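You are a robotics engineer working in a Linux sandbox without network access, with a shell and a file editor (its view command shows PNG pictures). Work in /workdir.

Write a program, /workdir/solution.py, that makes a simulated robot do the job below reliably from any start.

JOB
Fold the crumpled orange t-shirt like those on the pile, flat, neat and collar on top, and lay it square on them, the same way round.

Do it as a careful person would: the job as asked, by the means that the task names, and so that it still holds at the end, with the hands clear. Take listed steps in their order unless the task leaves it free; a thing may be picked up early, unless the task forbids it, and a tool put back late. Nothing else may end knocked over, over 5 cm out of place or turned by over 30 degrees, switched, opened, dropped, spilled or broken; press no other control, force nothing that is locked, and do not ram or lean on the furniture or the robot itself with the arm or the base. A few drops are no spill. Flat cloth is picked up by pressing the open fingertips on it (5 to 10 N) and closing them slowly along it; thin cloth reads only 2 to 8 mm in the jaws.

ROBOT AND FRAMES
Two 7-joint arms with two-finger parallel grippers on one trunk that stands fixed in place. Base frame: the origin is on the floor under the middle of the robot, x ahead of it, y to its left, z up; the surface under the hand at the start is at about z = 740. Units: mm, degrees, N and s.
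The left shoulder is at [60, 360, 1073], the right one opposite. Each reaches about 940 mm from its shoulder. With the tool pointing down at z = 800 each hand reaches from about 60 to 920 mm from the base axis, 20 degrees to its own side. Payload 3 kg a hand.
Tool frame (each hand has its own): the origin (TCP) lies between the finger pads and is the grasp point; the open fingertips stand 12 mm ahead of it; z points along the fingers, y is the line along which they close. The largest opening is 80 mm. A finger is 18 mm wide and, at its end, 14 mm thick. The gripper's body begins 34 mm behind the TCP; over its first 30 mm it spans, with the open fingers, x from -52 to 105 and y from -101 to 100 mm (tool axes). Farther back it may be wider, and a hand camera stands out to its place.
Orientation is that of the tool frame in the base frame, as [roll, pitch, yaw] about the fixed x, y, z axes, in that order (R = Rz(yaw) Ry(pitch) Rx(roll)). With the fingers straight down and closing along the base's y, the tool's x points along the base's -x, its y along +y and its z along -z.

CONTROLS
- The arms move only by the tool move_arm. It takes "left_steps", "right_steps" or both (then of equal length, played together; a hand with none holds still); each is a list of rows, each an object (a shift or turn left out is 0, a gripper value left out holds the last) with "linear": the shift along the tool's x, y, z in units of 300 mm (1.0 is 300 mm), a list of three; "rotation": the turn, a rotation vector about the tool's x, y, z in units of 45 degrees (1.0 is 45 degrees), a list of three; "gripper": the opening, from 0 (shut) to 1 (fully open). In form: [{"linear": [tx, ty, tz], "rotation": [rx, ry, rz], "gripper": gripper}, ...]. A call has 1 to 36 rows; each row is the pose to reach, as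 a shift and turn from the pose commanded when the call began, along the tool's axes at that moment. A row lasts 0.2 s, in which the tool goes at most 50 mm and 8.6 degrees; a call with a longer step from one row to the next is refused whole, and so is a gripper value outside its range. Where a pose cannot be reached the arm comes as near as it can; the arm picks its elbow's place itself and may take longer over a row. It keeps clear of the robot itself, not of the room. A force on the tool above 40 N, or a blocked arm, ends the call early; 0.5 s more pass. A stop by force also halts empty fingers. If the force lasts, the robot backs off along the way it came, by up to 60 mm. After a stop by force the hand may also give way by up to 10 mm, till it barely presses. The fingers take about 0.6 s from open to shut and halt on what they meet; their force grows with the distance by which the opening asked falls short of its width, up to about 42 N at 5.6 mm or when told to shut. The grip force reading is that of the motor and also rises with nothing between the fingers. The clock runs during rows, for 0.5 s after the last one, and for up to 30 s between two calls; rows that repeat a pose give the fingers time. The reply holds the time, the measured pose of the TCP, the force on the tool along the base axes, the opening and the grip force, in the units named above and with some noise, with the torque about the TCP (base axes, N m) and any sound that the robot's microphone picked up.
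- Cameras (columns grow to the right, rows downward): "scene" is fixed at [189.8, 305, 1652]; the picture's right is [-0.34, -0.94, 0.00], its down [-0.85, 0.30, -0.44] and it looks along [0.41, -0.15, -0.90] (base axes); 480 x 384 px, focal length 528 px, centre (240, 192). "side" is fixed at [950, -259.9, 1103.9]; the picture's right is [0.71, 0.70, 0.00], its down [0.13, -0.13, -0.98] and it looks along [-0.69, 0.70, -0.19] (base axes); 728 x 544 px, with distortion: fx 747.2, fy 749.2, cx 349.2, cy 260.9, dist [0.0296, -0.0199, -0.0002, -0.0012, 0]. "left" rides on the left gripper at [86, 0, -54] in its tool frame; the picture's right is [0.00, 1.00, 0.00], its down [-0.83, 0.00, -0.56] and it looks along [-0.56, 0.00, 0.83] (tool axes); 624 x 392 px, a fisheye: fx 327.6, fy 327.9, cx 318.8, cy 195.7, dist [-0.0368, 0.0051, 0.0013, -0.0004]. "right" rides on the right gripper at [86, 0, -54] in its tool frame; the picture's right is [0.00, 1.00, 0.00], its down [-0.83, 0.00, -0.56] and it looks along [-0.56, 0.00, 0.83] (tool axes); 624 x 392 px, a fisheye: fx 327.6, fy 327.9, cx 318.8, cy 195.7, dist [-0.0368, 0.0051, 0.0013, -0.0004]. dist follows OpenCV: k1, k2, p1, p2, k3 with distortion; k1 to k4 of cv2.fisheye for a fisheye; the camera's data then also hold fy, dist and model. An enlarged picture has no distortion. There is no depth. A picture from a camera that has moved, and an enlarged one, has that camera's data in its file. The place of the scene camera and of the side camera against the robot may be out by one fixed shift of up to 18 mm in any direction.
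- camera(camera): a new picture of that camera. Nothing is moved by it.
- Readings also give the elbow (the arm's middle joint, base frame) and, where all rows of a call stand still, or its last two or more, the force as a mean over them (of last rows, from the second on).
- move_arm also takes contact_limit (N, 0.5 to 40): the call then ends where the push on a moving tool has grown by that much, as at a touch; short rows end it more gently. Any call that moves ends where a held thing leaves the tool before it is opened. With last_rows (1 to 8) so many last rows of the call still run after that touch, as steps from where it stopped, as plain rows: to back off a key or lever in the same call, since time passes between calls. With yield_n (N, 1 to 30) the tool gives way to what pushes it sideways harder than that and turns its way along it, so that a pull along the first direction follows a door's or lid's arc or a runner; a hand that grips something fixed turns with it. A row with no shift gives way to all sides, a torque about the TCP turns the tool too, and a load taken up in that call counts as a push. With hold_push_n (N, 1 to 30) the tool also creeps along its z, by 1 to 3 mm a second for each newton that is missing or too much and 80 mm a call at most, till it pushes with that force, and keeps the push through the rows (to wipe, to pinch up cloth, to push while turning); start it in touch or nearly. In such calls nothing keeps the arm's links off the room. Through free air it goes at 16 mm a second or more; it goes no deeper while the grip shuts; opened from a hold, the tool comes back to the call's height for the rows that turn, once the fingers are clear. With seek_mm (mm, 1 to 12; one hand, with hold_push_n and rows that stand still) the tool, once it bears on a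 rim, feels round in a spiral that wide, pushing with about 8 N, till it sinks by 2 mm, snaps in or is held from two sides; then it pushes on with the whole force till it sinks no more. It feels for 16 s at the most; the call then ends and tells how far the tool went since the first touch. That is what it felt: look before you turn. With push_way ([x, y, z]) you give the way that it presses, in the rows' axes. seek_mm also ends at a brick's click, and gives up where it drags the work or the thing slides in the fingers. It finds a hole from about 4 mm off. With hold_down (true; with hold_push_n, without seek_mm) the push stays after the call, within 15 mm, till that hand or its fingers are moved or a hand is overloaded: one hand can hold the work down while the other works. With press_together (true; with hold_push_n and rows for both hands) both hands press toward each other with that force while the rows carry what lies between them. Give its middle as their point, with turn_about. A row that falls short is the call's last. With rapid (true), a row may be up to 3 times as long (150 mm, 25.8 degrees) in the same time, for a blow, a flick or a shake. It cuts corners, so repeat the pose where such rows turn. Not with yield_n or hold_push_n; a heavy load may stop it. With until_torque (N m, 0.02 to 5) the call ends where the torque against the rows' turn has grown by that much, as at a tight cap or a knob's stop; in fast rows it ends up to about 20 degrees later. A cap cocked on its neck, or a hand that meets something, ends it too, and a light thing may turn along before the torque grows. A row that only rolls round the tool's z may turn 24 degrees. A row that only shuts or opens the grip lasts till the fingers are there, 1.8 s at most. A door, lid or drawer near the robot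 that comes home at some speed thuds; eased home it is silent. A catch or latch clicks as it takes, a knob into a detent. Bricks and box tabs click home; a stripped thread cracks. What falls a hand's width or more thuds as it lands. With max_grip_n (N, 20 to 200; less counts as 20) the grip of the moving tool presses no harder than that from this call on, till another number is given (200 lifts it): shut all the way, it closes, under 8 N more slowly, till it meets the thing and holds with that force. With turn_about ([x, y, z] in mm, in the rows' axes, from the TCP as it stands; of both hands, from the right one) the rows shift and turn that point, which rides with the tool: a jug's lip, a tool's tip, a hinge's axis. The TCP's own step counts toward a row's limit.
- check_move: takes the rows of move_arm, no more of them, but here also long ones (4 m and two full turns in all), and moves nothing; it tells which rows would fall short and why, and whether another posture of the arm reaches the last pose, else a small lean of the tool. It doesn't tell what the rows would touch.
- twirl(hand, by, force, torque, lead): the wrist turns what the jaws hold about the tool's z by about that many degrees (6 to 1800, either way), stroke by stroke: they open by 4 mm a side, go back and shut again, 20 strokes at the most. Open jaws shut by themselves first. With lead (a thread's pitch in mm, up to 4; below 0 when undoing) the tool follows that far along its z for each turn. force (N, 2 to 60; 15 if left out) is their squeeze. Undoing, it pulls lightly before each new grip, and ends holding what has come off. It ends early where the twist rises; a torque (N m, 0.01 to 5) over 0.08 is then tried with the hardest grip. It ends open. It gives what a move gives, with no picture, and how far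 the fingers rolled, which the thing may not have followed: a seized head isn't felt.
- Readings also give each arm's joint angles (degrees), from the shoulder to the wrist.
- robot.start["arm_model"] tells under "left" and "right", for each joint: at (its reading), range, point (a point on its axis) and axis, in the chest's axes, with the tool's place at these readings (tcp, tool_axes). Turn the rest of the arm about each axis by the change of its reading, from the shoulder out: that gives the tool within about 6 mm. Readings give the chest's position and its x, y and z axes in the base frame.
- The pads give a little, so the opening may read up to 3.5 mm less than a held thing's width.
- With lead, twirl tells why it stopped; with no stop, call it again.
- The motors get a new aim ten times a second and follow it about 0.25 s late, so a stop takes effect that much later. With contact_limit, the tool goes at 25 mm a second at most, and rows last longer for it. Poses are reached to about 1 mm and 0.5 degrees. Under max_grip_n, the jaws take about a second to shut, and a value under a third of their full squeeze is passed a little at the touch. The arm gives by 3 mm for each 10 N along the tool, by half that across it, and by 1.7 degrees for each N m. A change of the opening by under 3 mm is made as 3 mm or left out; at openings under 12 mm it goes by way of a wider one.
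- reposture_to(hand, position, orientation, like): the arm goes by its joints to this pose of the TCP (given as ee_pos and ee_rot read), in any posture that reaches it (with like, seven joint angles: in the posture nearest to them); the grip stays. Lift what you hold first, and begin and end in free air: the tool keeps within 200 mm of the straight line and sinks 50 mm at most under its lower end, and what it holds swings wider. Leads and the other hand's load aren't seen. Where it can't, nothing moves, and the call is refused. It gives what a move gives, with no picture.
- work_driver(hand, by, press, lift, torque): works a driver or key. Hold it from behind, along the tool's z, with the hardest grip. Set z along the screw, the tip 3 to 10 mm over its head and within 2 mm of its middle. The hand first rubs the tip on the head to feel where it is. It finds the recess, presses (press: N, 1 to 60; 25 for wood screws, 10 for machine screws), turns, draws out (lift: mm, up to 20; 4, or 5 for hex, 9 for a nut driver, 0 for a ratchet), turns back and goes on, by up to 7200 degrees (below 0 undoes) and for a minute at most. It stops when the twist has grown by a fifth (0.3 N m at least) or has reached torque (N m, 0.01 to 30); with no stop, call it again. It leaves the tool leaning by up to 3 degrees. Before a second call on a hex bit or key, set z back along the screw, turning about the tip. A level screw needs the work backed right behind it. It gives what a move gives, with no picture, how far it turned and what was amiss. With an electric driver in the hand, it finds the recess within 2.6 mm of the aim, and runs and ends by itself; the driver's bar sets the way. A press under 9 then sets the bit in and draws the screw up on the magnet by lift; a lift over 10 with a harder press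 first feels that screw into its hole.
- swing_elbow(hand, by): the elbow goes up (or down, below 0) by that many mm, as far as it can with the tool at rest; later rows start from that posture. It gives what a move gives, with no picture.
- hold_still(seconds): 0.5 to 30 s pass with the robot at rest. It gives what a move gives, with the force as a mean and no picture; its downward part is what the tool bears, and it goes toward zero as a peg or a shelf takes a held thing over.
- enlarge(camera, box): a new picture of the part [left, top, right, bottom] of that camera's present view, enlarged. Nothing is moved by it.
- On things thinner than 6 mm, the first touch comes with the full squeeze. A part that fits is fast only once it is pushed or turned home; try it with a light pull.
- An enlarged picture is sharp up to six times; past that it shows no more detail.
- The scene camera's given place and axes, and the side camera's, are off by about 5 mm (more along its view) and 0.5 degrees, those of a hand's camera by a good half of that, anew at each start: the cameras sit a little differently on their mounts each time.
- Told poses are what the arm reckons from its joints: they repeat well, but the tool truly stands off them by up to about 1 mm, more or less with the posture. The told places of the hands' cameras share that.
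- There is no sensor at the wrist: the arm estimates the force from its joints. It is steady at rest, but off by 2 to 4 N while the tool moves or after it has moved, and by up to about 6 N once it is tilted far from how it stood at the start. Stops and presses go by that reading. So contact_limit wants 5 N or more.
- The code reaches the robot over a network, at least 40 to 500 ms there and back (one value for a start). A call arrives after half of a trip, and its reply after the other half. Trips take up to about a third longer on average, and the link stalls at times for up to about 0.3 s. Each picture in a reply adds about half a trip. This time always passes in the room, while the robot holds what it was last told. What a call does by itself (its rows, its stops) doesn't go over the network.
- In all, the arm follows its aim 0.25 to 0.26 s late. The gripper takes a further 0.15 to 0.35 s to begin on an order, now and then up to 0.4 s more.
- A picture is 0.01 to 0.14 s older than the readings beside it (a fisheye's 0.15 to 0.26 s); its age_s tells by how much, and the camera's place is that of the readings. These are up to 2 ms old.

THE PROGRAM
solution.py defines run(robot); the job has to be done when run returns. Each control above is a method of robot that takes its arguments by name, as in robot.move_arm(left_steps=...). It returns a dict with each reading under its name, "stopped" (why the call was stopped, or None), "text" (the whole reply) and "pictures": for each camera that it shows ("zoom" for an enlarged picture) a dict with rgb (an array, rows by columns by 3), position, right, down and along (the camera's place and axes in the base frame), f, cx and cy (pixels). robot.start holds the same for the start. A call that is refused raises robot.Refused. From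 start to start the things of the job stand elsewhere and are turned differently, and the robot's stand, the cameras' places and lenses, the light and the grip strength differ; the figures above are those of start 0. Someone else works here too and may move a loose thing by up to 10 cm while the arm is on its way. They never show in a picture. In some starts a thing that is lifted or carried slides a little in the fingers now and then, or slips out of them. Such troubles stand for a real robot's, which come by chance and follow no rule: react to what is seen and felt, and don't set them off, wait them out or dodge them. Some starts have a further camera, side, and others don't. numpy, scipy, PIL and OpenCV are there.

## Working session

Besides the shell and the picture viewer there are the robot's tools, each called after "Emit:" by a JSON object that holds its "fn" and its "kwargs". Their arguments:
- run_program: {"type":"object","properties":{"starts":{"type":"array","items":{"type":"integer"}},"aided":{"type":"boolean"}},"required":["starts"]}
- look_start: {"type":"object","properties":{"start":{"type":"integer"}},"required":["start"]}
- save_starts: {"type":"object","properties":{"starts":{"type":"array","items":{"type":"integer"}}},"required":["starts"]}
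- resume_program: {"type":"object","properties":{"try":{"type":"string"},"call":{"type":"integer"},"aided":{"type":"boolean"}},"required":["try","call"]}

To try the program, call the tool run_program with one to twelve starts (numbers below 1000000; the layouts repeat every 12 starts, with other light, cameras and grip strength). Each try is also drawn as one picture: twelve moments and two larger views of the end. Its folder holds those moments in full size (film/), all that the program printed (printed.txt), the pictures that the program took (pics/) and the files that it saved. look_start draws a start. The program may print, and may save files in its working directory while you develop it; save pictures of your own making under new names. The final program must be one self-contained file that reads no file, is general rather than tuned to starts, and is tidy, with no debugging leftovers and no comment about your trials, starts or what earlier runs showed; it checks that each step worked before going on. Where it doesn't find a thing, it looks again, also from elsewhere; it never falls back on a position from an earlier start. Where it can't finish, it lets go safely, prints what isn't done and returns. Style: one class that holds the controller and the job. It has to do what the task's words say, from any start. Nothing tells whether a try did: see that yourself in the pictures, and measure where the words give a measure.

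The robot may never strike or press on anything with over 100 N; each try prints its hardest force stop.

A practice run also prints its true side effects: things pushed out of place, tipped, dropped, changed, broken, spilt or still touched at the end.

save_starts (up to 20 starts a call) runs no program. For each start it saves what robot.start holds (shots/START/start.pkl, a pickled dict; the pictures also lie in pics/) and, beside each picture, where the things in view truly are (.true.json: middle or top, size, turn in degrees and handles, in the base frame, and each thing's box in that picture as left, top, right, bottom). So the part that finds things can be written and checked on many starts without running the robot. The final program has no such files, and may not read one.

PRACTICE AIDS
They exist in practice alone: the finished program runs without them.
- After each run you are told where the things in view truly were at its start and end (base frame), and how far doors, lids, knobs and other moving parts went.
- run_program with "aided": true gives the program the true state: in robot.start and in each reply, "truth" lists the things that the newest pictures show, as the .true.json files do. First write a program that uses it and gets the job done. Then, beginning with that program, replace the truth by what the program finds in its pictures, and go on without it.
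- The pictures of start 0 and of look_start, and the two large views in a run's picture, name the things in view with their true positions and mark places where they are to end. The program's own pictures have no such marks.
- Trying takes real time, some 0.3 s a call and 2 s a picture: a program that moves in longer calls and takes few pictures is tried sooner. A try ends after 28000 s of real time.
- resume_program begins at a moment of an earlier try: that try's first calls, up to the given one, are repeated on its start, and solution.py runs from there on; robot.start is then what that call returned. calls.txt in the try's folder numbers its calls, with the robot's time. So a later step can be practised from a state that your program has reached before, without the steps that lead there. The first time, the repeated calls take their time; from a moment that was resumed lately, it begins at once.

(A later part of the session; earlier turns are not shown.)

Emit:
{"fn": "run_program", "kwargs": {"starts": [0,10,1,11,2,3,4], "aided": true}}

```text
start 0: the program ran to its end; ended at 956 s after 304 calls; force stops 1, the hardest at 40 N; side effects: none; picture: runs/022_start0/film.png
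truly, at the start (base frame, mm): orange t-shirt middle [465.0, 389.0, 768.0], its own corners (two of the hem, then the upper outer ends) [[378.0, 175.0, 745.0], [296.0, 610.0, 742.0], [575.0, 418.0, 745.0], [549.0, 347.0, 741.0]], the middle of its top edge [528.0, 412.0, 779.0], 27% lying open; folded orange t-shirt middle [480.0, -94.0, 769.0], turned -89.0 degrees; folded orange t-shirt middle [486.0, -102.0, 749.0], turned -91.0 degrees
truly, at the end (base frame, mm): orange t-shirt middle [465.0, 389.0, 768.0], its own corners (two of the hem, then the upper outer ends) [[378.0, 175.0, 745.0], [296.0, 610.0, 742.0], [575.0, 418.0, 745.0], [549.0, 347.0, 741.0]], the middle of its top edge [528.0, 412.0, 779.0], 27% lying open
Trying again: an arm could not follow its way
Trying again: an arm could not follow its way
Trying again: an arm could not follow its way
Trying again: an arm could not follow its way
Trying again: an arm could not follow its way
Trying again: an arm could not follow its way
Trying again: an arm could not follow its way
Trying again: an arm could not follow its way
Trying again: an arm could not follow its way
Trying again: an arm could not follow its way
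Trying again: an arm could not follow its way
Trying again: an arm could not follow its way
Trying again: an arm could not follow its way
Trying again: an arm could not follow its way
Trying again: an arm could not follow its way
Trying again: an arm could not follow its way
Trying again: an arm could not follow its way
Trying again: an arm could not follow its way
Trying again: an arm could not follow its way
Trying again: an arm could not follow its way
Trying again: an arm could not follow its way
Trying again: an arm could not follow its way
Trying again: an arm could not follow its way
Trying again: an arm could not follow its way
Not done: the shirt could not be folded

start 10: the program ran to its end; ended at 946 s after 330 calls; force stops 0; side effects: gate is still touched; picture: runs/022_start10/film.png
truly, at the start (base frame, mm): orange t-shirt middle [478.0, 388.0, 768.0], its own corners (two of the hem, then the upper outer ends) [[401.0, 171.0, 745.0], [300.0, 601.0, 742.0], [587.0, 422.0, 745.0], [563.0, 350.0, 741.0]], the middle of its top edge [539.0, 414.0, 779.0], 26% lying open; folded orange t-shirt middle [480.0, -94.0, 769.0], turned -89.0 degrees; folded orange t-shirt middle [486.0, -102.0, 749.0], turned -91.0 degrees
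truly, at the end (base frame, mm): orange t-shirt middle [478.0, 388.0, 768.0], its own corners (two of the hem, then the upper outer ends) [[401.0, 171.0, 745.0], [300.0, 601.0, 742.0], [587.0, 422.0, 745.0], [563.0, 350.0, 741.0]], the middle of its top edge [539.0, 414.0, 779.0], 26% lying open
Trying again: an arm could not follow its way
Trying again: an arm could not follow its way
Trying again: an arm could not follow its way
Trying again: an arm could not follow its way
Trying again: an arm could not follow its way
Trying again: an arm could not follow its way
Trying again: an arm could not follow its way
Trying again: an arm could not follow its way
Trying again: an arm could not follow its way
Trying again: an arm could not follow its way
Trying again: an arm could not follow its way
Trying again: an arm could not follow its way
Trying again: an arm could not follow its way
Trying again: an arm could not follow its way
Trying again: an arm could not follow its way
Trying again: an arm could not follow its way
Trying again: an arm could not follow its way
Trying again: an arm could not follow its way
Trying again: an arm could not follow its way
Trying again: an arm could not follow its way
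Trying again: an arm could not follow its way
Trying again: an arm could not follow its way
Trying again: an arm could not follow its way
Trying again: an arm could not follow its way
Not done: the shirt could not be folded

start 1: the program ran to its end; ended at 161 s after 64 calls; force stops 0; side effects: none; picture: runs/022_start1/film.png
truly, at the start (base frame, mm): orange t-shirt middle [540.0, -131.0, 768.0], its own corners (two of the hem, then the upper outer ends) [[470.0, -351.0, 745.0], [355.0, 77.0, 742.0], [649.0, -94.0, 745.0], [627.0, -167.0, 741.0]], the middle of its top edge [602.0, -103.0, 779.0], 27% lying open; folded orange t-shirt middle [530.0, -544.0, 769.0], turned -89.0 degrees; folded orange t-shirt middle [536.0, -552.0, 749.0], turned -91.0 degrees
truly, at the end (base frame, mm): orange t-shirt middle [540.0, -131.0, 768.0], its own corners (two of the hem, then the upper outer ends) [[470.0, -351.0, 745.0], [355.0, 77.0, 742.0], [649.0, -94.0, 745.0], [627.0, -167.0, 741.0]], the middle of its top edge [602.0, -103.0, 779.0], 27% lying open
Trying again: an arm could not follow its way
Trying again: an arm could not follow its way

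start 11: the program ran to its end; ended at 150 s after 56 calls; force stops 0; side effects: none; picture: runs/022_start11/film.png
truly, at the start (base frame, mm): orange t-shirt middle [540.0, -172.0, 768.0], its own corners (two of the hem, then the upper outer ends) [[439.0, -379.0, 745.0], [388.0, 61.0, 742.0], [653.0, -150.0, 745.0], [621.0, -219.0, 741.0]], the middle of its top edge [605.0, -153.0, 779.0], 26% lying open; folded orange t-shirt middle [530.0, -644.0, 769.0], turned -89.0 degrees; folded orange t-shirt middle [536.0, -652.0, 749.0], turned -91.0 degrees
truly, at the end (base frame, mm): orange t-shirt middle [540.0, -172.0, 768.0], its own corners (two of the hem, then the upper outer ends) [[439.0, -379.0, 745.0], [388.0, 61.0, 742.0], [653.0, -150.0, 745.0], [621.0, -219.0, 741.0]], the middle of its top edge [605.0, -153.0, 779.0], 26% lying open

start 2: the program ran to its end; ended at 168 s after 59 calls; force stops 0; side effects: none; picture: runs/022_start2/film.png
truly, at the start (base frame, mm): orange t-shirt middle [577.0, 43.0, 768.0], its own corners (two of the hem, then the upper outer ends) [[457.0, -154.0, 745.0], [447.0, 289.0, 742.0], [691.0, 54.0, 745.0], [653.0, -12.0, 741.0]], the middle of its top edge [643.0, 56.0, 779.0], 27% lying open; folded orange t-shirt middle [530.0, -444.0, 769.0], turned -89.0 degrees; folded orange t-shirt middle [536.0, -452.0, 749.0], turned -91.0 degrees
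truly, at the end (base frame, mm): orange t-shirt middle [577.0, 43.0, 768.0], its own corners (two of the hem, then the upper outer ends) [[457.0, -154.0, 745.0], [447.0, 289.0, 742.0], [691.0, 54.0, 745.0], [653.0, -12.0, 741.0]], the middle of its top edge [643.0, 56.0, 779.0], 27% lying open

start 3: the program ran to its end; ended at 364 s after 227 calls; force stops 115, the hardest at 55 N; side effects: none; picture: runs/022_start3/film.png
truly, at the start (base frame, mm): orange t-shirt middle [669.0, 113.0, 768.0], its own corners (two of the hem, then the upper outer ends) [[592.0, -105.0, 745.0], [490.0, 326.0, 742.0], [778.0, 147.0, 745.0], [755.0, 75.0, 741.0]], the middle of its top edge [730.0, 139.0, 779.0], 27% lying open; folded orange t-shirt middle [630.0, -344.0, 769.0], turned -89.0 degrees; folded orange t-shirt middle [636.0, -352.0, 749.0], turned -91.0 degrees
truly, at the end (base frame, mm): orange t-shirt middle [669.0, 113.0, 768.0], its own corners (two of the hem, then the upper outer ends) [[592.0, -105.0, 745.0], [490.0, 326.0, 742.0], [778.0, 147.0, 745.0], [755.0, 75.0, 741.0]], the middle of its top edge [730.0, 139.0, 779.0], 27% lying open
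Trying again: an arm could not follow its way
Trying again: an arm could not follow its way
Trying again: an arm could not follow its way
Trying again: an arm could not follow its way
Trying again: an arm could not follow its way
Trying again: an arm could not follow its way
Trying again: an arm could not follow its way
Trying again: an arm could not follow its way
Trying again: an arm could not follow its way
Trying again: an arm could not follow its way
Trying again: an arm could not follow its way
Trying again: an arm could not follow its way
Trying again: an arm could not follow its way
Trying again: an arm could not follow its way
Trying again: an arm could not follow its way
Trying again: an arm could not follow its way
Trying again: an arm could not follow its way
Trying again: an arm could not follow its way
Trying again: an arm could not follow its way
Trying again: an arm could not follow its way
Trying again: an arm could not follow its way
Trying again: an arm could not follow its way
Trying again: an arm could not follow its way
Not done: the shirt could not be folded

start 4: the program ran to its end; ended at 141 s after 55 calls; force stops 0; side effects: none; picture: runs/022_start4/film.png
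truly, at the start (base frame, mm): orange t-shirt middle [631.0, 66.0, 768.0], its own corners (two of the hem, then the upper outer ends) [[534.0, -143.0, 745.0], [473.0, 295.0, 742.0], [742.0, 90.0, 745.0], [713.0, 20.0, 741.0]], the middle of its top edge [694.0, 87.0, 779.0], 27% lying open; folded orange t-shirt middle [630.0, -394.0, 769.0], turned -89.0 degrees; folded orange t-shirt middle [636.0, -402.0, 749.0], turned -91.0 degrees
truly, at the end (base frame, mm): orange t-shirt middle [631.0, 66.0, 768.0], its own corners (two of the hem, then the upper outer ends) [[534.0, -143.0, 745.0], [473.0, 295.0, 742.0], [742.0, 90.0, 745.0], [713.0, 20.0, 741.0]], the middle of its top edge [694.0, 87.0, 779.0], 27% lying open
```

```bash
cd /workdir && wc -l main.py tmp/dev.py tmp/probe_arms.py && sed -n 1,520p main.py
```

```text
  951 main.py
   63 tmp/dev.py
   31 tmp/probe_arms.py
 1045 total
"""Fold a crumpled orange t-shirt and lay it on the pile of folded ones."""
import re

import cv2
import numpy as np
from scipy.spatial.transform import Rotation

HANDS = ("left", "right")

# The robot (mm, degrees).
SHOULDER = {"left": np.array([60.0, 360.0, 1073.0]), "right": np.array([60.0, -360.0, 1073.0])}
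TOOL_LENGTH, WRIST_OFFSET = 207.6, 88.0
WRIST_RANGE = (270.0, 708.0)
YAW_RANGE = {"left": np.array([-200.0, 110.0]), "right": np.array([-110.0, 200.0])}
FINGERTIP = 12.0
FINGERS_DOWN = Rotation.from_matrix(np.diag([-1.0, 1.0, -1.0]))
TABLE_Z = 740.0

# The map of the table.
CELL = 2.0
MAP_X, MAP_Y = np.meshgrid(np.arange(1200.0, 150.0, -CELL), np.arange(1050.0, -1050.0, -CELL), indexing="ij")

# The shirt.
HALF_WIDTH, LENGTH, SLEEVE = 240.0, 670.0, 125.0
COLLAR = [(-34, 140), (-17, 92), (0, 76), (-12, 55), (-20, 20), (-20, -20), (-12, -55), (0, -76), (-17, -92), (-34, -140)]
FLANK = [(-34, -140), (-60, -212), (-172, -368), (-292, -292), (-278, -243), (-400, -243)]
SLEEVE_TIP, PRINT_TO_SHOULDER = 360.0, 164.0

# The folds.
PINCH = 44.0
SIDE_SPAN, CREASE_SPAN = 600.0, 618.0
WIDTH_AT_CHEST, WIDTH_AT_HEM = 278.0, 264.0
HEM_BITE, PACKET_BITE = 38.0, 50.0
LANDING, DRAWN_OUT = 48.0, 148.0
TUG_BACK, TUG_SWEEP, TUG_OPENING, TUG_HEIGHT = 18.0, 0.0, 40.0, 20.0
PILE_HEIGHT = 39.0
MOST_STEPS, MOST_FLIPS = 24, 8


class Setback(Exception):
    """A step did not work."""


def unit(degrees):
    return np.array([np.cos(np.radians(degrees)), np.sin(np.radians(degrees))])


def heading(vector):
    return np.degrees(np.arctan2(vector[1], vector[0]))


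def nearest_turn(angle, to, period=360.0):
    return to + (angle - to + period / 2) % period - period / 2


def middling(values):
    values = values[np.isfinite(values)]
    return np.median(values) if len(values) else np.nan


def place(xy, height, yaw, lean=(0.0, 0.0)):
    """A hand pose: fingertips `height` over the table at xy, turned by yaw, leaning by degrees along x and y."""
    return np.array([xy[0], xy[1], TABLE_Z + FINGERTIP + height, yaw, lean[0], lean[1]], float)


def raised(pose, up):
    return pose + [0, 0, up, 0, 0, 0]


def cells(points):
    points = np.asarray(points, float)
    return np.round(np.stack([MAP_Y[0, 0] - points[..., 1], MAP_X[0, 0] - points[..., 0]], -1) / CELL).astype(np.int32)


def sample(grid, points):
    at = cells(points)
    return grid[np.clip(at[..., 1], 0, grid.shape[0] - 1), np.clip(at[..., 0], 0, grid.shape[1] - 1)]


def points_of(mask):
    return np.stack([MAP_X[mask], MAP_Y[mask]], -1)


def area_of(mask):
    return np.count_nonzero(mask) * CELL ** 2


def outline_of(mask):
    contours = cv2.findContours(mask.astype(np.uint8), cv2.RETR_EXTERNAL, cv2.CHAIN_APPROX_NONE)[0]
    column, row = max(contours, key=cv2.contourArea)[:, 0].T
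    return np.stack([MAP_X[row, column], MAP_Y[row, column]], -1)


def dotted(corners, step):
    corners = np.asarray(corners, float)
    way = np.concatenate([[0], np.cumsum(np.linalg.norm(np.diff(corners, axis=0), axis=1))])
    return np.column_stack([np.interp(np.arange(0, way[-1], step), way, column) for column in corners.T])


def disc(radius):
    size = 2 * int(round(radius / CELL)) + 1
    return cv2.getStructuringElement(cv2.MORPH_ELLIPSE, (size, size))


def blobs(mask, least_area=8000.0):
    """The connected parts of a mask with their holes filled, largest first."""
    mask = cv2.morphologyEx(mask.astype(np.uint8), cv2.MORPH_OPEN, disc(2))
    contours = cv2.findContours(mask, cv2.RETR_EXTERNAL, cv2.CHAIN_APPROX_NONE)[0]
    return [cv2.drawContours(np.zeros_like(mask), [c], 0, 1, -1) > 0
            for c in sorted(contours, key=cv2.contourArea, reverse=True) if cv2.contourArea(c) * CELL ** 2 > least_area]


class Frame:
    """Coordinates on the table: s along a heading (hem to collar), w to the left of it."""

    def __init__(self, origin, angle):
        self.origin, self.angle = np.asarray(origin, float), angle
        self.axes = np.array([unit(angle), unit(angle + 90)])

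    def at(self, s, w):
        return self.origin + np.stack(np.broadcast_arrays(s, w), -1) @ self.axes

    def of(self, points):
        return ((np.asarray(points) - self.origin) @ self.axes.T).T

    def of_map(self):
        return self.of(np.dstack([MAP_X.T, MAP_Y.T]))


class ShirtFolder:
    def __init__(self, robot):
        self.robot = robot
        self.state = robot.start
        self.aim = {hand: self.measured(hand, 0.0) for hand in HANDS}
        self.holding = set()
        self.face_down, self.flips = False, 0
        self.pile = self.pile_home = None

    def note(self, *what):
        pass

    # ---------------------------------------------------------------- motion

    def measured(self, hand, yaw_near):
        turn = Rotation.from_euler("xyz", self.state[hand + "_ee_rot"], degrees=True)
        fingers = turn.apply([0, 0, 1])
        lean = np.degrees(np.arccos(np.clip(-fingers[2], -1, 1))) * unit(heading(fingers))
        yaw = (self.attitude(0.0, lean).inv() * turn).as_rotvec(degrees=True)[2]
        return np.array([*self.state[hand + "_ee_pos"], nearest_turn(-yaw, yaw_near), *lean])

    @staticmethod
    def attitude(yaw, lean):
        tilt = Rotation.from_rotvec([lean[1], -lean[0], 0.0], degrees=True)
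        return tilt * Rotation.from_euler("z", yaw, degrees=True) * FINGERS_DOWN

    @staticmethod
    def wrist_miss(hand, position, leans):
        """For each lean, how far the wrist is out of its range."""
        size = np.radians(np.linalg.norm(leans, axis=1))
        fingers = np.column_stack([np.radians(leans) * np.sinc(size / np.pi)[:, None], -np.cos(size)])
        flange = position - SHOULDER[hand] - TOOL_LENGTH * fingers
        along = np.sum(flange * fingers, axis=1)
        wrist = np.hypot(along, np.sqrt(np.maximum(np.sum(flange ** 2, axis=1) - along ** 2, 0)) - WRIST_OFFSET)
        return np.abs(wrist - np.clip(wrist, *WRIST_RANGE))

    def reaching(self, hand, pose):
        """The pose with the least extra lean that brings the wrist into its range, and by how much it still misses."""
        azimuth = heading(pose[:3] - SHOULDER[hand])
        extra = np.arange(-50.0, 90.0, 0.25)
        leans = pose[4:] + extra[:, None] * unit(azimuth)
        miss = self.wrist_miss(hand, pose[:3], leans)
        best = np.argmin(miss + 0.2 * np.abs(extra))
        return np.array([*pose[:3], np.clip(pose[3], *(azimuth + YAW_RANGE[hand])), *leans[best]]), miss[best]

    def seated(self, hand, pose, most_turn=60):
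        """The pose brought into reach by turning it and leaning it about its closing line, or None."""
        turn, extra = (grid.ravel() for grid in np.meshgrid(np.arange(-most_turn, most_turn + 1, 3), np.arange(-36, 37)))
        across = unit(pose[3] + turn).T
        leans = np.linalg.norm(pose[4:]) * unit(heading(pose[4:]) + turn).T + extra[:, None] * across
        lean = np.sum(leans * across, axis=1)
        aside = np.abs(extra * (across @ unit(heading(pose[:3] - SHOULDER[hand]) + 90)))
        # Past these leans the camera or the gripper's body meets the table.
        possible = (self.wrist_miss(hand, pose[:3], leans) < 0.5) & (-36 <= lean) & (lean <= 22)
        best = np.argmin(np.where(possible, np.abs(turn) + 0.5 * np.abs(extra) + 4 * np.maximum(aside - 5, 0), np.inf))
        return np.array([*pose[:3], pose[3] + turn[best], *leans[best]]) if possible.any() else None

    def farthest_x(self, hand, y, height):
        return next((x for x in np.arange(1000.0, 400.0, -10.0) if self.reaching(hand, place((x, y), height, 0))[1] < 0.5), 400.0)

    def move(self, ways, speed=48.0, ease=1, opening=None, **options):
        """Take the hands through their lists of poses, in step with each other."""
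        ways = {hand: np.vstack([self.aim[hand], way]) for hand, way in ways.items()}
        legs = len(next(iter(ways.values()))) - 1

        def along(hand, times):
            way = ways[hand]
            poses = np.column_stack([np.interp(times, np.arange(legs + 1), column) for column in way.T])
            return np.array([self.reaching(hand, pose)[0] for pose in poses])

        fine = np.linspace(0, legs, 16 * legs + 1)
        cost = np.full(len(fine) - 1, 1e-3)
        for hand in ways:
            step = np.diff(along(hand, fine), axis=0)
            cost = np.maximum.reduce([cost, np.linalg.norm(step[:, :3], axis=1) / speed, np.linalg.norm(step[:, 3:], axis=1) / 7.5])
        total = np.concatenate([[0], np.cumsum(cost)])
        if ease > 1:
            marks = np.linspace(0, total[-1], int(np.ceil(total[-1])) + 1)
            marks = np.convolve(np.pad(marks, ease - 1, mode="edge"), np.ones(ease) / ease, "valid")[1:]
        else:
            marks = np.concatenate([np.linspace(a, b, int(np.ceil(b - a)) + 1)[1:] for a, b in zip(total[:-1:16], total[16::16])])
        return self.play({hand: along(hand, np.interp(marks, total, fine)) for hand in ways}, opening, **options)

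    def play(self, rows, opening=None, jolts=0, **options):
        """Run the rows; a number of passing jolts that stop the arm on the way is put up with."""
        rows = {hand: np.vstack([self.aim[hand], poses]) for hand, poses in rows.items()}
        steps = [np.diff(poses, axis=0) for poses in rows.values()]
        parts = np.max([np.maximum(np.linalg.norm(d[:, :3], axis=1) / 49.5, np.linalg.norm(d[:, 3:], axis=1) / 8.2) for d in steps], axis=0)
        times = np.concatenate([i + np.arange(1, n + 1) / n for i, n in enumerate(np.floor(parts).astype(int) + 1)])
        rows = {hand: np.column_stack([np.interp(times, np.arange(len(poses)), c) for c in poses.T]) for hand, poses in rows.items()}
        openings = np.broadcast_to(opening, len(parts))[np.ceil(times).astype(int) - 1]
        for first in range(0, len(times), 36):
            steps = {hand + "_steps": [self.row(hand, *row) for row in zip(poses[first:first + 36], openings[first:])] for hand, poses in rows.items()}
            self.state = self.robot.move_arm(**steps, **options)
            short = False
            for hand, poses in rows.items():
                goal = poses[first:first + 36][-1]
                here = self.measured(hand, (goal[3] + self.aim[hand][3]) / 2)
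                miss = np.linalg.norm(here[:3] - goal[:3])
                astray = miss > 7 or np.linalg.norm(here[3:] - goal[3:]) > 3 or "hand out of reach" in self.state["text"]
                self.aim[hand] = here if astray or self.state["stopped"] else goal
                short |= miss > 15
            self.note("move")
            for hand in self.holding:
                if self.state[hand + "_opening"] < 0.8:
                    raise Setback("the shirt slipped from the %s hand" % hand)
            jolt = re.search(r"row (\d+).*force", self.state["stopped"] or "")
            if jolt and jolts and max(np.linalg.norm(self.state[hand + "_contact_force"]) for hand in rows) < 14:
                rest = min(first + int(jolt[1]), len(times)) - 1
                return self.play({hand: poses[rest:] for hand, poses in rows.items()}, openings[rest:], jolts - 1, **options)
            if short or self.state["stopped"]:
                return False
        return True

    def row(self, hand, pose, opening):
        start = self.aim[hand]
        back = self.attitude(start[3], start[4:]).inv()
        row = {"linear": (back.apply(pose[:3] - start[:3]) / 300).tolist(),
               "rotation": ((back * self.attitude(pose[3], pose[4:])).as_rotvec(degrees=True) / 45).tolist()}
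        if opening is not None:
            row["gripper"] = float(opening) / 80
        return row

    def shifted(self, hand, xy=(0.0, 0.0), up=0.0):
        return self.aim[hand] + [xy[0], xy[1], up, 0, 0, 0]

    def carry(self, ways, speed=48.0, ease=1):
        if not self.move(ways, speed, ease, jolts=2):
            raise Setback("an arm could not follow its way")

    def travel(self, poses, opening):
        """Take empty hands through free air to their poses, and leave their elbows upright."""
        self.move({hand: [pose] for hand, pose in poses.items()}, opening=opening)
        for hand, pose in poses.items():
            pose = self.reaching(hand, pose)[0]
            if abs(self.state[hand + "_joint angles"][2]) < 25 and np.linalg.norm(self.aim[hand] - pose) < 10:
                continue
            side, azimuth = (1 if hand == "right" else -1), heading(pose[:3] - SHOULDER[hand])
            try:
                self.state = self.robot.reposture_to(hand=hand, position=pose[:3].tolist(),
                                                     orientation=self.attitude(pose[3], pose[4:]).as_euler("xyz", degrees=True).tolist(),
                                                     like=[side * azimuth, 20, 0, 100, 0, 60, side * (azimuth - pose[3])])
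            except self.robot.Refused as no:
                self.note("refused", str(no))
                continue
            self.aim[hand] = self.measured(hand, pose[3])
            self.note("move")

    def press(self, poses, opening, thickness, force, scooping):
        """Set the open fingertips on the cloth that lies at these poses, with about that force."""
        poses = {hand: self.seated(hand, pose) for hand, pose in poses.items()}
        if any(pose is None for pose in poses.values()):
            raise Setback("the shirt lies out of reach")
        self.travel({hand: raised(pose, thickness + 60) for hand, pose in poses.items()}, opening)
        for hand, pose in poses.items():
            self.check_in_place(hand, pose)
        self.carry({hand: [raised(pose, thickness)] for hand, pose in poses.items()}, 30)
        free = set(poses)
        for _ in range(4):
            arrived = self.move({hand: [raised(poses[hand], 0.4)] for hand in free}, speed=2.5, contact_limit=8)
            free = {hand for hand in free if not arrived and hand not in (self.state["stopped"] or "")}
            if not free:
                break
        else:
            raise Setback("a hand could not get down to the shirt")
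        rows = {hand: self.shifted(hand, up=self.state[hand + "_ee_pos"][2] - 0.3 * force - self.aim[hand][2]) for hand in poses}
        for hand in poses if scooping else ():
            # While the inner finger bears on the cloth, the outer one dips to just above the table.
            tips = Rotation.from_euler("xyz", self.state[hand + "_ee_rot"], degrees=True).apply(
                [[x, y * (opening / 2 + 14), FINGERTIP] for x in (-9, 9) for y in (-1, 1)])
            gap = self.state[hand + "_ee_pos"][2] + tips[tips[:, :2] @ self.closing(hand) < 0, 2].min() - TABLE_Z
            dip = np.clip((gap - 2.2) / (opening + 14), -0.03, 0.18)
            self.note("dip", hand, gap)
            rows[hand] += [0, 0, 0.3 * force * (gap < 1.2) - dip * opening / 2, 0, *np.degrees(dip) * self.closing(hand)]
        self.play({hand: [row] for hand, row in rows.items()})

    def closing(self, hand):
        """The way along the hand's closing line that leads into the shirt."""
        line = unit(self.aim[hand][3] + 90)
        return line * np.sign(line @ (self.middle - self.aim[hand][:2]))

    def pinch(self, grips, opening=PINCH, thickness=12.0, force=9.0, least=1.0, sweep=0.0):
        """Gather the cloth between the fingers; a hand that catches too little tries again farther in."""
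        for _ in range(3):
            self.press(grips, opening, thickness, force, sweep > 0)
            if sweep:
                shifts = sweep * (opening / 2 - 4) * np.array([0, 0.1, 0.3, 0.5, 0.7, 0.9, 1])
                self.play({hand: [self.shifted(hand, shift * self.closing(hand)) for shift in shifts] for hand in grips},
                          opening * np.array([0.85, 0.7, 0.55, 0.4, 0.28, 0, 0]), jolts=1)
            else:
                self.play({hand: [self.aim[hand]] for hand in grips}, opening / 2)
            self.play({hand: [self.aim[hand]] for hand in grips}, 0.0, jolts=2)
            self.holding |= {hand for hand in grips if self.state[hand + "_opening"] >= least}
            grips = {hand: pose + [*14 * unit(heading(self.middle - pose[:2])), 0, 0, 0, 0]
                     for hand, pose in grips.items() if hand not in self.holding}
            if not grips:
                return
            self.move({hand: [self.shifted(hand, up=4)] for hand in grips})
            self.let_go(grips)
        raise Setback("a hand could not catch the cloth")

    def let_go(self, hands, sweep=(0.0, 0.0), opening=40.0):
        self.holding -= set(hands)
        sweep = np.asarray(sweep, float)
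        self.play({hand: [self.aim[hand]] for hand in hands}, opening)
        self.move({hand: [self.shifted(hand, sweep), self.shifted(hand, 1.3 * sweep, 80)] for hand in hands}, speed=25)

    def put_down(self):
        """Set down on the table whatever is still held, and lift the empty hands clear."""
        held, self.holding = self.holding, set()
        self.move({hand: [self.shifted(hand, up=max(TABLE_Z + 200 - self.aim[hand][2], 0))] for hand in HANDS})
        if held:
            shift = self.work + [30, LENGTH / 2] - np.mean([self.aim[hand][:2] for hand in HANDS], axis=0)
            self.move({hand: [self.shifted(hand, shift)] for hand in HANDS}, 30)
            self.move({hand: [self.shifted(hand, (-60, 0), TABLE_Z + 100 - self.aim[hand][2])] for hand in held}, 30)
            self.let_go(held)

    # ---------------------------------------------------------------- seeing

    @staticmethod
    def laid_flat(picture, height):
        rays = np.dstack([MAP_X, MAP_Y, np.full_like(MAP_X, TABLE_Z + height)]).astype(np.float32) - np.float32(picture["position"])
        x, y, z = (rays @ np.float32(picture[axis]) for axis in ("right", "down", "along"))
        radius = np.hypot(x, y) + 1e-6
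        angle = np.arctan2(radius, z)
        scale = angle * np.polyval(np.float32([*picture["dist"][::-1], 1]), angle ** 2) / radius
        column = np.float32(picture["f"] * scale * x + picture["cx"] - 0.5)
        row = np.float32(picture["fy"] * scale * y + picture["cy"] - 0.5)
        rows, columns = picture["rgb"].shape[:2]
        seen = (column > 1) & (column < columns - 2) & (row > 1) & (row < rows - 2) & (angle < 1.05)
        # The open fingers hide the sides of the picture's lower part.
        seen &= (y < 0.27 * z) | ((np.abs(x) < 0.32 * z) & (y < 0.55 * z))
        return cv2.remap(picture["rgb"], column, row, cv2.INTER_LINEAR).astype(np.float32), seen * (rays[..., 2] ** 2 / np.sum(rays ** 2, axis=2)) ** 6

    def look(self, spots, height=6.0):
        """Look down with the hands' cameras at their spots (x, y); the result is a colour map of the table."""
        self.travel({hand: place((x - 60, y), 540, 0, (-15, 0)) for hand, (x, y) in spots.items()}, 80)
        colour = self.glance(spots, height)
        self.cloth = self.orange(colour)
        return colour

    def glance(self, hands, height):
        self.pictures = [self.robot.camera(camera=hand)["pictures"][hand] for hand in hands]
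        return self.merged(height)

    def merged(self, height):
        views = [self.laid_flat(picture, height) for picture in self.pictures]
        weight = sum(good for _, good in views)
        return sum(colour * good[..., None] for colour, good in views) / np.maximum(weight, 1e-9)[..., None]

    @staticmethod
    def orange(colour):
        return (colour[..., 0] - colour[..., 1]) / (colour.sum(axis=2) + 20) > 0.11

    def orange_share(self, hand, spot, radius, height, expected=False):
        """The share of the patch around a spot where the hand's camera sees cloth other than as expected."""
        colour = self.glance([hand], height)
        patch = (np.hypot(MAP_X - spot[0], MAP_Y - spot[1]) < radius) & colour.any(axis=2)
        share = np.count_nonzero(patch & (self.orange(colour) != expected)) / max(np.count_nonzero(patch), 1)
        self.note("share", hand, 100 * share, int(patch.sum()))
        return share

    def check_in_place(self, hand, pose):
        if self.orange_share(hand, pose, 50, pose[2] - TABLE_Z - FINGERTIP + 6, self.cloth) > 0.35:
            raise Setback("the shirt is no longer where it was seen")

    def survey(self):
        """Find the table and the pile, from several places if need be."""
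        middle = np.mean([self.aim[hand][1] for hand in HANDS])
        for x, y in ((510, middle), (620, 100), (450, -100), (450, 300)):
            colour = self.look({"left": (x, y + 150), "right": (x, y - 350)}, 0.0)
            if self.find_pile():
                return self.find_table(colour)
        raise Setback("the pile is not in view")

    def find_table(self, colour):
        cloth = np.any(blobs(self.orange(colour), 40000), axis=0).astype(np.uint8)
        grey = cv2.blur(colour.min(axis=2), (3, 3))
        bright = np.percentile(grey[(cv2.dilate(cloth, disc(60)) > cv2.dilate(cloth, disc(30)))], 60)
        top = (grey > 0.66 * bright) | (cv2.dilate(cloth, disc(12)) > 0)
        top = blobs(cv2.morphologyEx(top.astype(np.uint8), cv2.MORPH_OPEN, disc(10)))[0]
        self.near_edge = np.median(np.where(top, MAP_X, np.inf).min(axis=0)[top.any(axis=0)])
        front = top.any(axis=1) & (MAP_X[:, 0] < self.near_edge + 350)
        self.left_edge = np.median(np.where(top, MAP_Y, -np.inf).max(axis=1)[front])
        self.right_edge = np.median(np.where(top, MAP_Y, np.inf).min(axis=1)[front])
        self.note("table", self.near_edge, self.left_edge, self.right_edge)

    def find_pile(self):
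        """Take the pile's place from the last look; tells whether it was seen whole."""
        found = []
        for mask in blobs(self.orange(self.merged(35.0)), 60000):
            frame, (length, width) = self.rectangle(mask, 0.0)
            if 320 < length < 440 and 250 < width < 340 and area_of(mask) > 0.8 * length * width and abs(frame.angle) < 45:
                found.append((frame, (length, width), mask))
        if found:
            self.pile, self.pile_size, mask = min(found, key=lambda pile: pile[0].origin[1])
            self.pile_mask = cv2.dilate(mask.astype(np.uint8), disc(14)) > 0
            self.note("pile", self.pile.origin, self.pile.angle, np.array(self.pile_size))
        return bool(found)

    @staticmethod
    def rectangle(mask, angle_near):
        centre, (a, b), angle = cv2.minAreaRect(np.float32(outline_of(mask)))
        return Frame(centre, nearest_turn(angle if a > b else angle + 90, angle_near, 180.0)), (max(a, b), min(a, b))

    def shirt_in(self, colour):
        found = blobs(self.orange(colour) & ~self.pile_mask & (MAP_Y > self.right_edge))
        if not found:
            raise Setback("the shirt is not in view")
        self.note("map", colour, found[0])
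        self.middle = points_of(found[0]).mean(axis=0)
        return found[0]

    def look_at_work(self, shift=(0.0, 0.0)):
        x, y = self.work + shift
        colour = self.look({"left": (x + 80, y + 500), "right": (x + 40, y)})
        self.find_pile()
        mask = self.shirt_in(colour)
        self.face_down &= len(self.ink(colour, mask)) < 110
        return mask

    def look_at_pile(self, height):
        self.move({hand: [self.shifted(hand, up=max(TABLE_Z + 240 - self.aim[hand][2], 0))] for hand in HANDS})
        return self.look({"left": (self.work[0] + 10, 380), "right": self.pile.origin + [30, 0]}, height)

    @staticmethod
    def ink(colour, mask):
        """The points of the print on the chest: unlike a wrinkle, it is both darker and paler than the cloth around it."""
        def dip(grid, blur, radius):
            grid = cv2.GaussianBlur(grid, (0, 0), blur)
            return 1 - grid / np.maximum(cv2.morphologyEx(grid, cv2.MORPH_CLOSE, disc(radius)), 0.01)
        tint = (colour[..., 0] - colour[..., 2]) / (colour.sum(axis=2) + 20)
        ink = (np.minimum(dip(colour[..., 0], 0.8, 14), dip(tint, 1.2, 20)) > 0.13) & (cv2.erode(mask.astype(np.uint8), disc(14)) > 0)
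        groups = cv2.connectedComponents(cv2.dilate(ink.astype(np.uint8), disc(14)))[1]
        return points_of(ink & (groups == np.argmax(np.bincount(groups[ink], minlength=1))))

    @staticmethod
    def tips(mask):
        """The pointed ends of an outline, most prominent first."""
        outline, middle = outline_of(mask), points_of(mask).mean(axis=0)
        kernel = disc(70).astype(np.float32)
        around = cv2.filter2D(mask.astype(np.float32), -1, kernel / kernel.sum())
        score = np.linalg.norm(outline - middle, axis=1) - 400 * sample(around, outline)
        found = []
        while len(found) < 4 and np.isfinite(score.max()):
            found.append(outline[np.argmax(score)])
            score[np.linalg.norm(outline - found[-1], axis=1) < 200] = -np.inf
        return found

    @staticmethod
    def inward(mask, tip, radius=50):
        cloth = points_of(mask)
        return heading(cloth[np.linalg.norm(cloth - tip, axis=1) < radius].mean(axis=0) - tip)

    @staticmethod
    def edge(mask, frame, s, side):
        """For each s, the outermost w of the cloth on that side (+1 or -1)."""
        w = side * np.arange(450.0, -450.0, -1.0)
        inside = sample(mask, frame.at(np.asarray(s, float)[:, None], w[None, :]))
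        return np.where(inside.any(axis=1), w[inside.argmax(axis=1)], np.nan)

    @staticmethod
    def end(mask, frame, w, side):
        """For each w, the outermost s of the cloth at that end (+1 or -1)."""
        s = side * np.arange(900.0, -900.0, -1.0)
        inside = sample(mask, frame.at(s[None, :], np.asarray(w, float)[:, None]))
        return np.where(inside.any(axis=1), s[inside.argmax(axis=1)], np.nan)

    @staticmethod
    def known(measure):
        if not np.all(np.isfinite(measure)):
            raise Setback("an edge of the shirt is missing")
        return measure

    def side(self, mask, frame, s, side):
        """The w of the cloth's edge on that side, around s."""
        return self.known(middling(self.edge(mask, frame, s + np.arange(-24.0, 25.0, 6.0), side)))

    @staticmethod
    def straight(s, w):
        s, w = s[np.isfinite(w)], w[np.isfinite(w)]
        if len(s) < 5:
            raise Setback("an edge of the shirt is missing")
        i, j = np.triu_indices(len(s), len(s) // 3)
        slope = np.median((w[j] - w[i]) / (s[j] - s[i]))
        return slope, np.median(w - slope * s)

    @staticmethod
    def innermost(mask, margin, direction):
        """The point farthest in that direction that has cloth all around it."""
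        inner = points_of(cv2.erode(mask.astype(np.uint8), disc(margin)) > 0)
```

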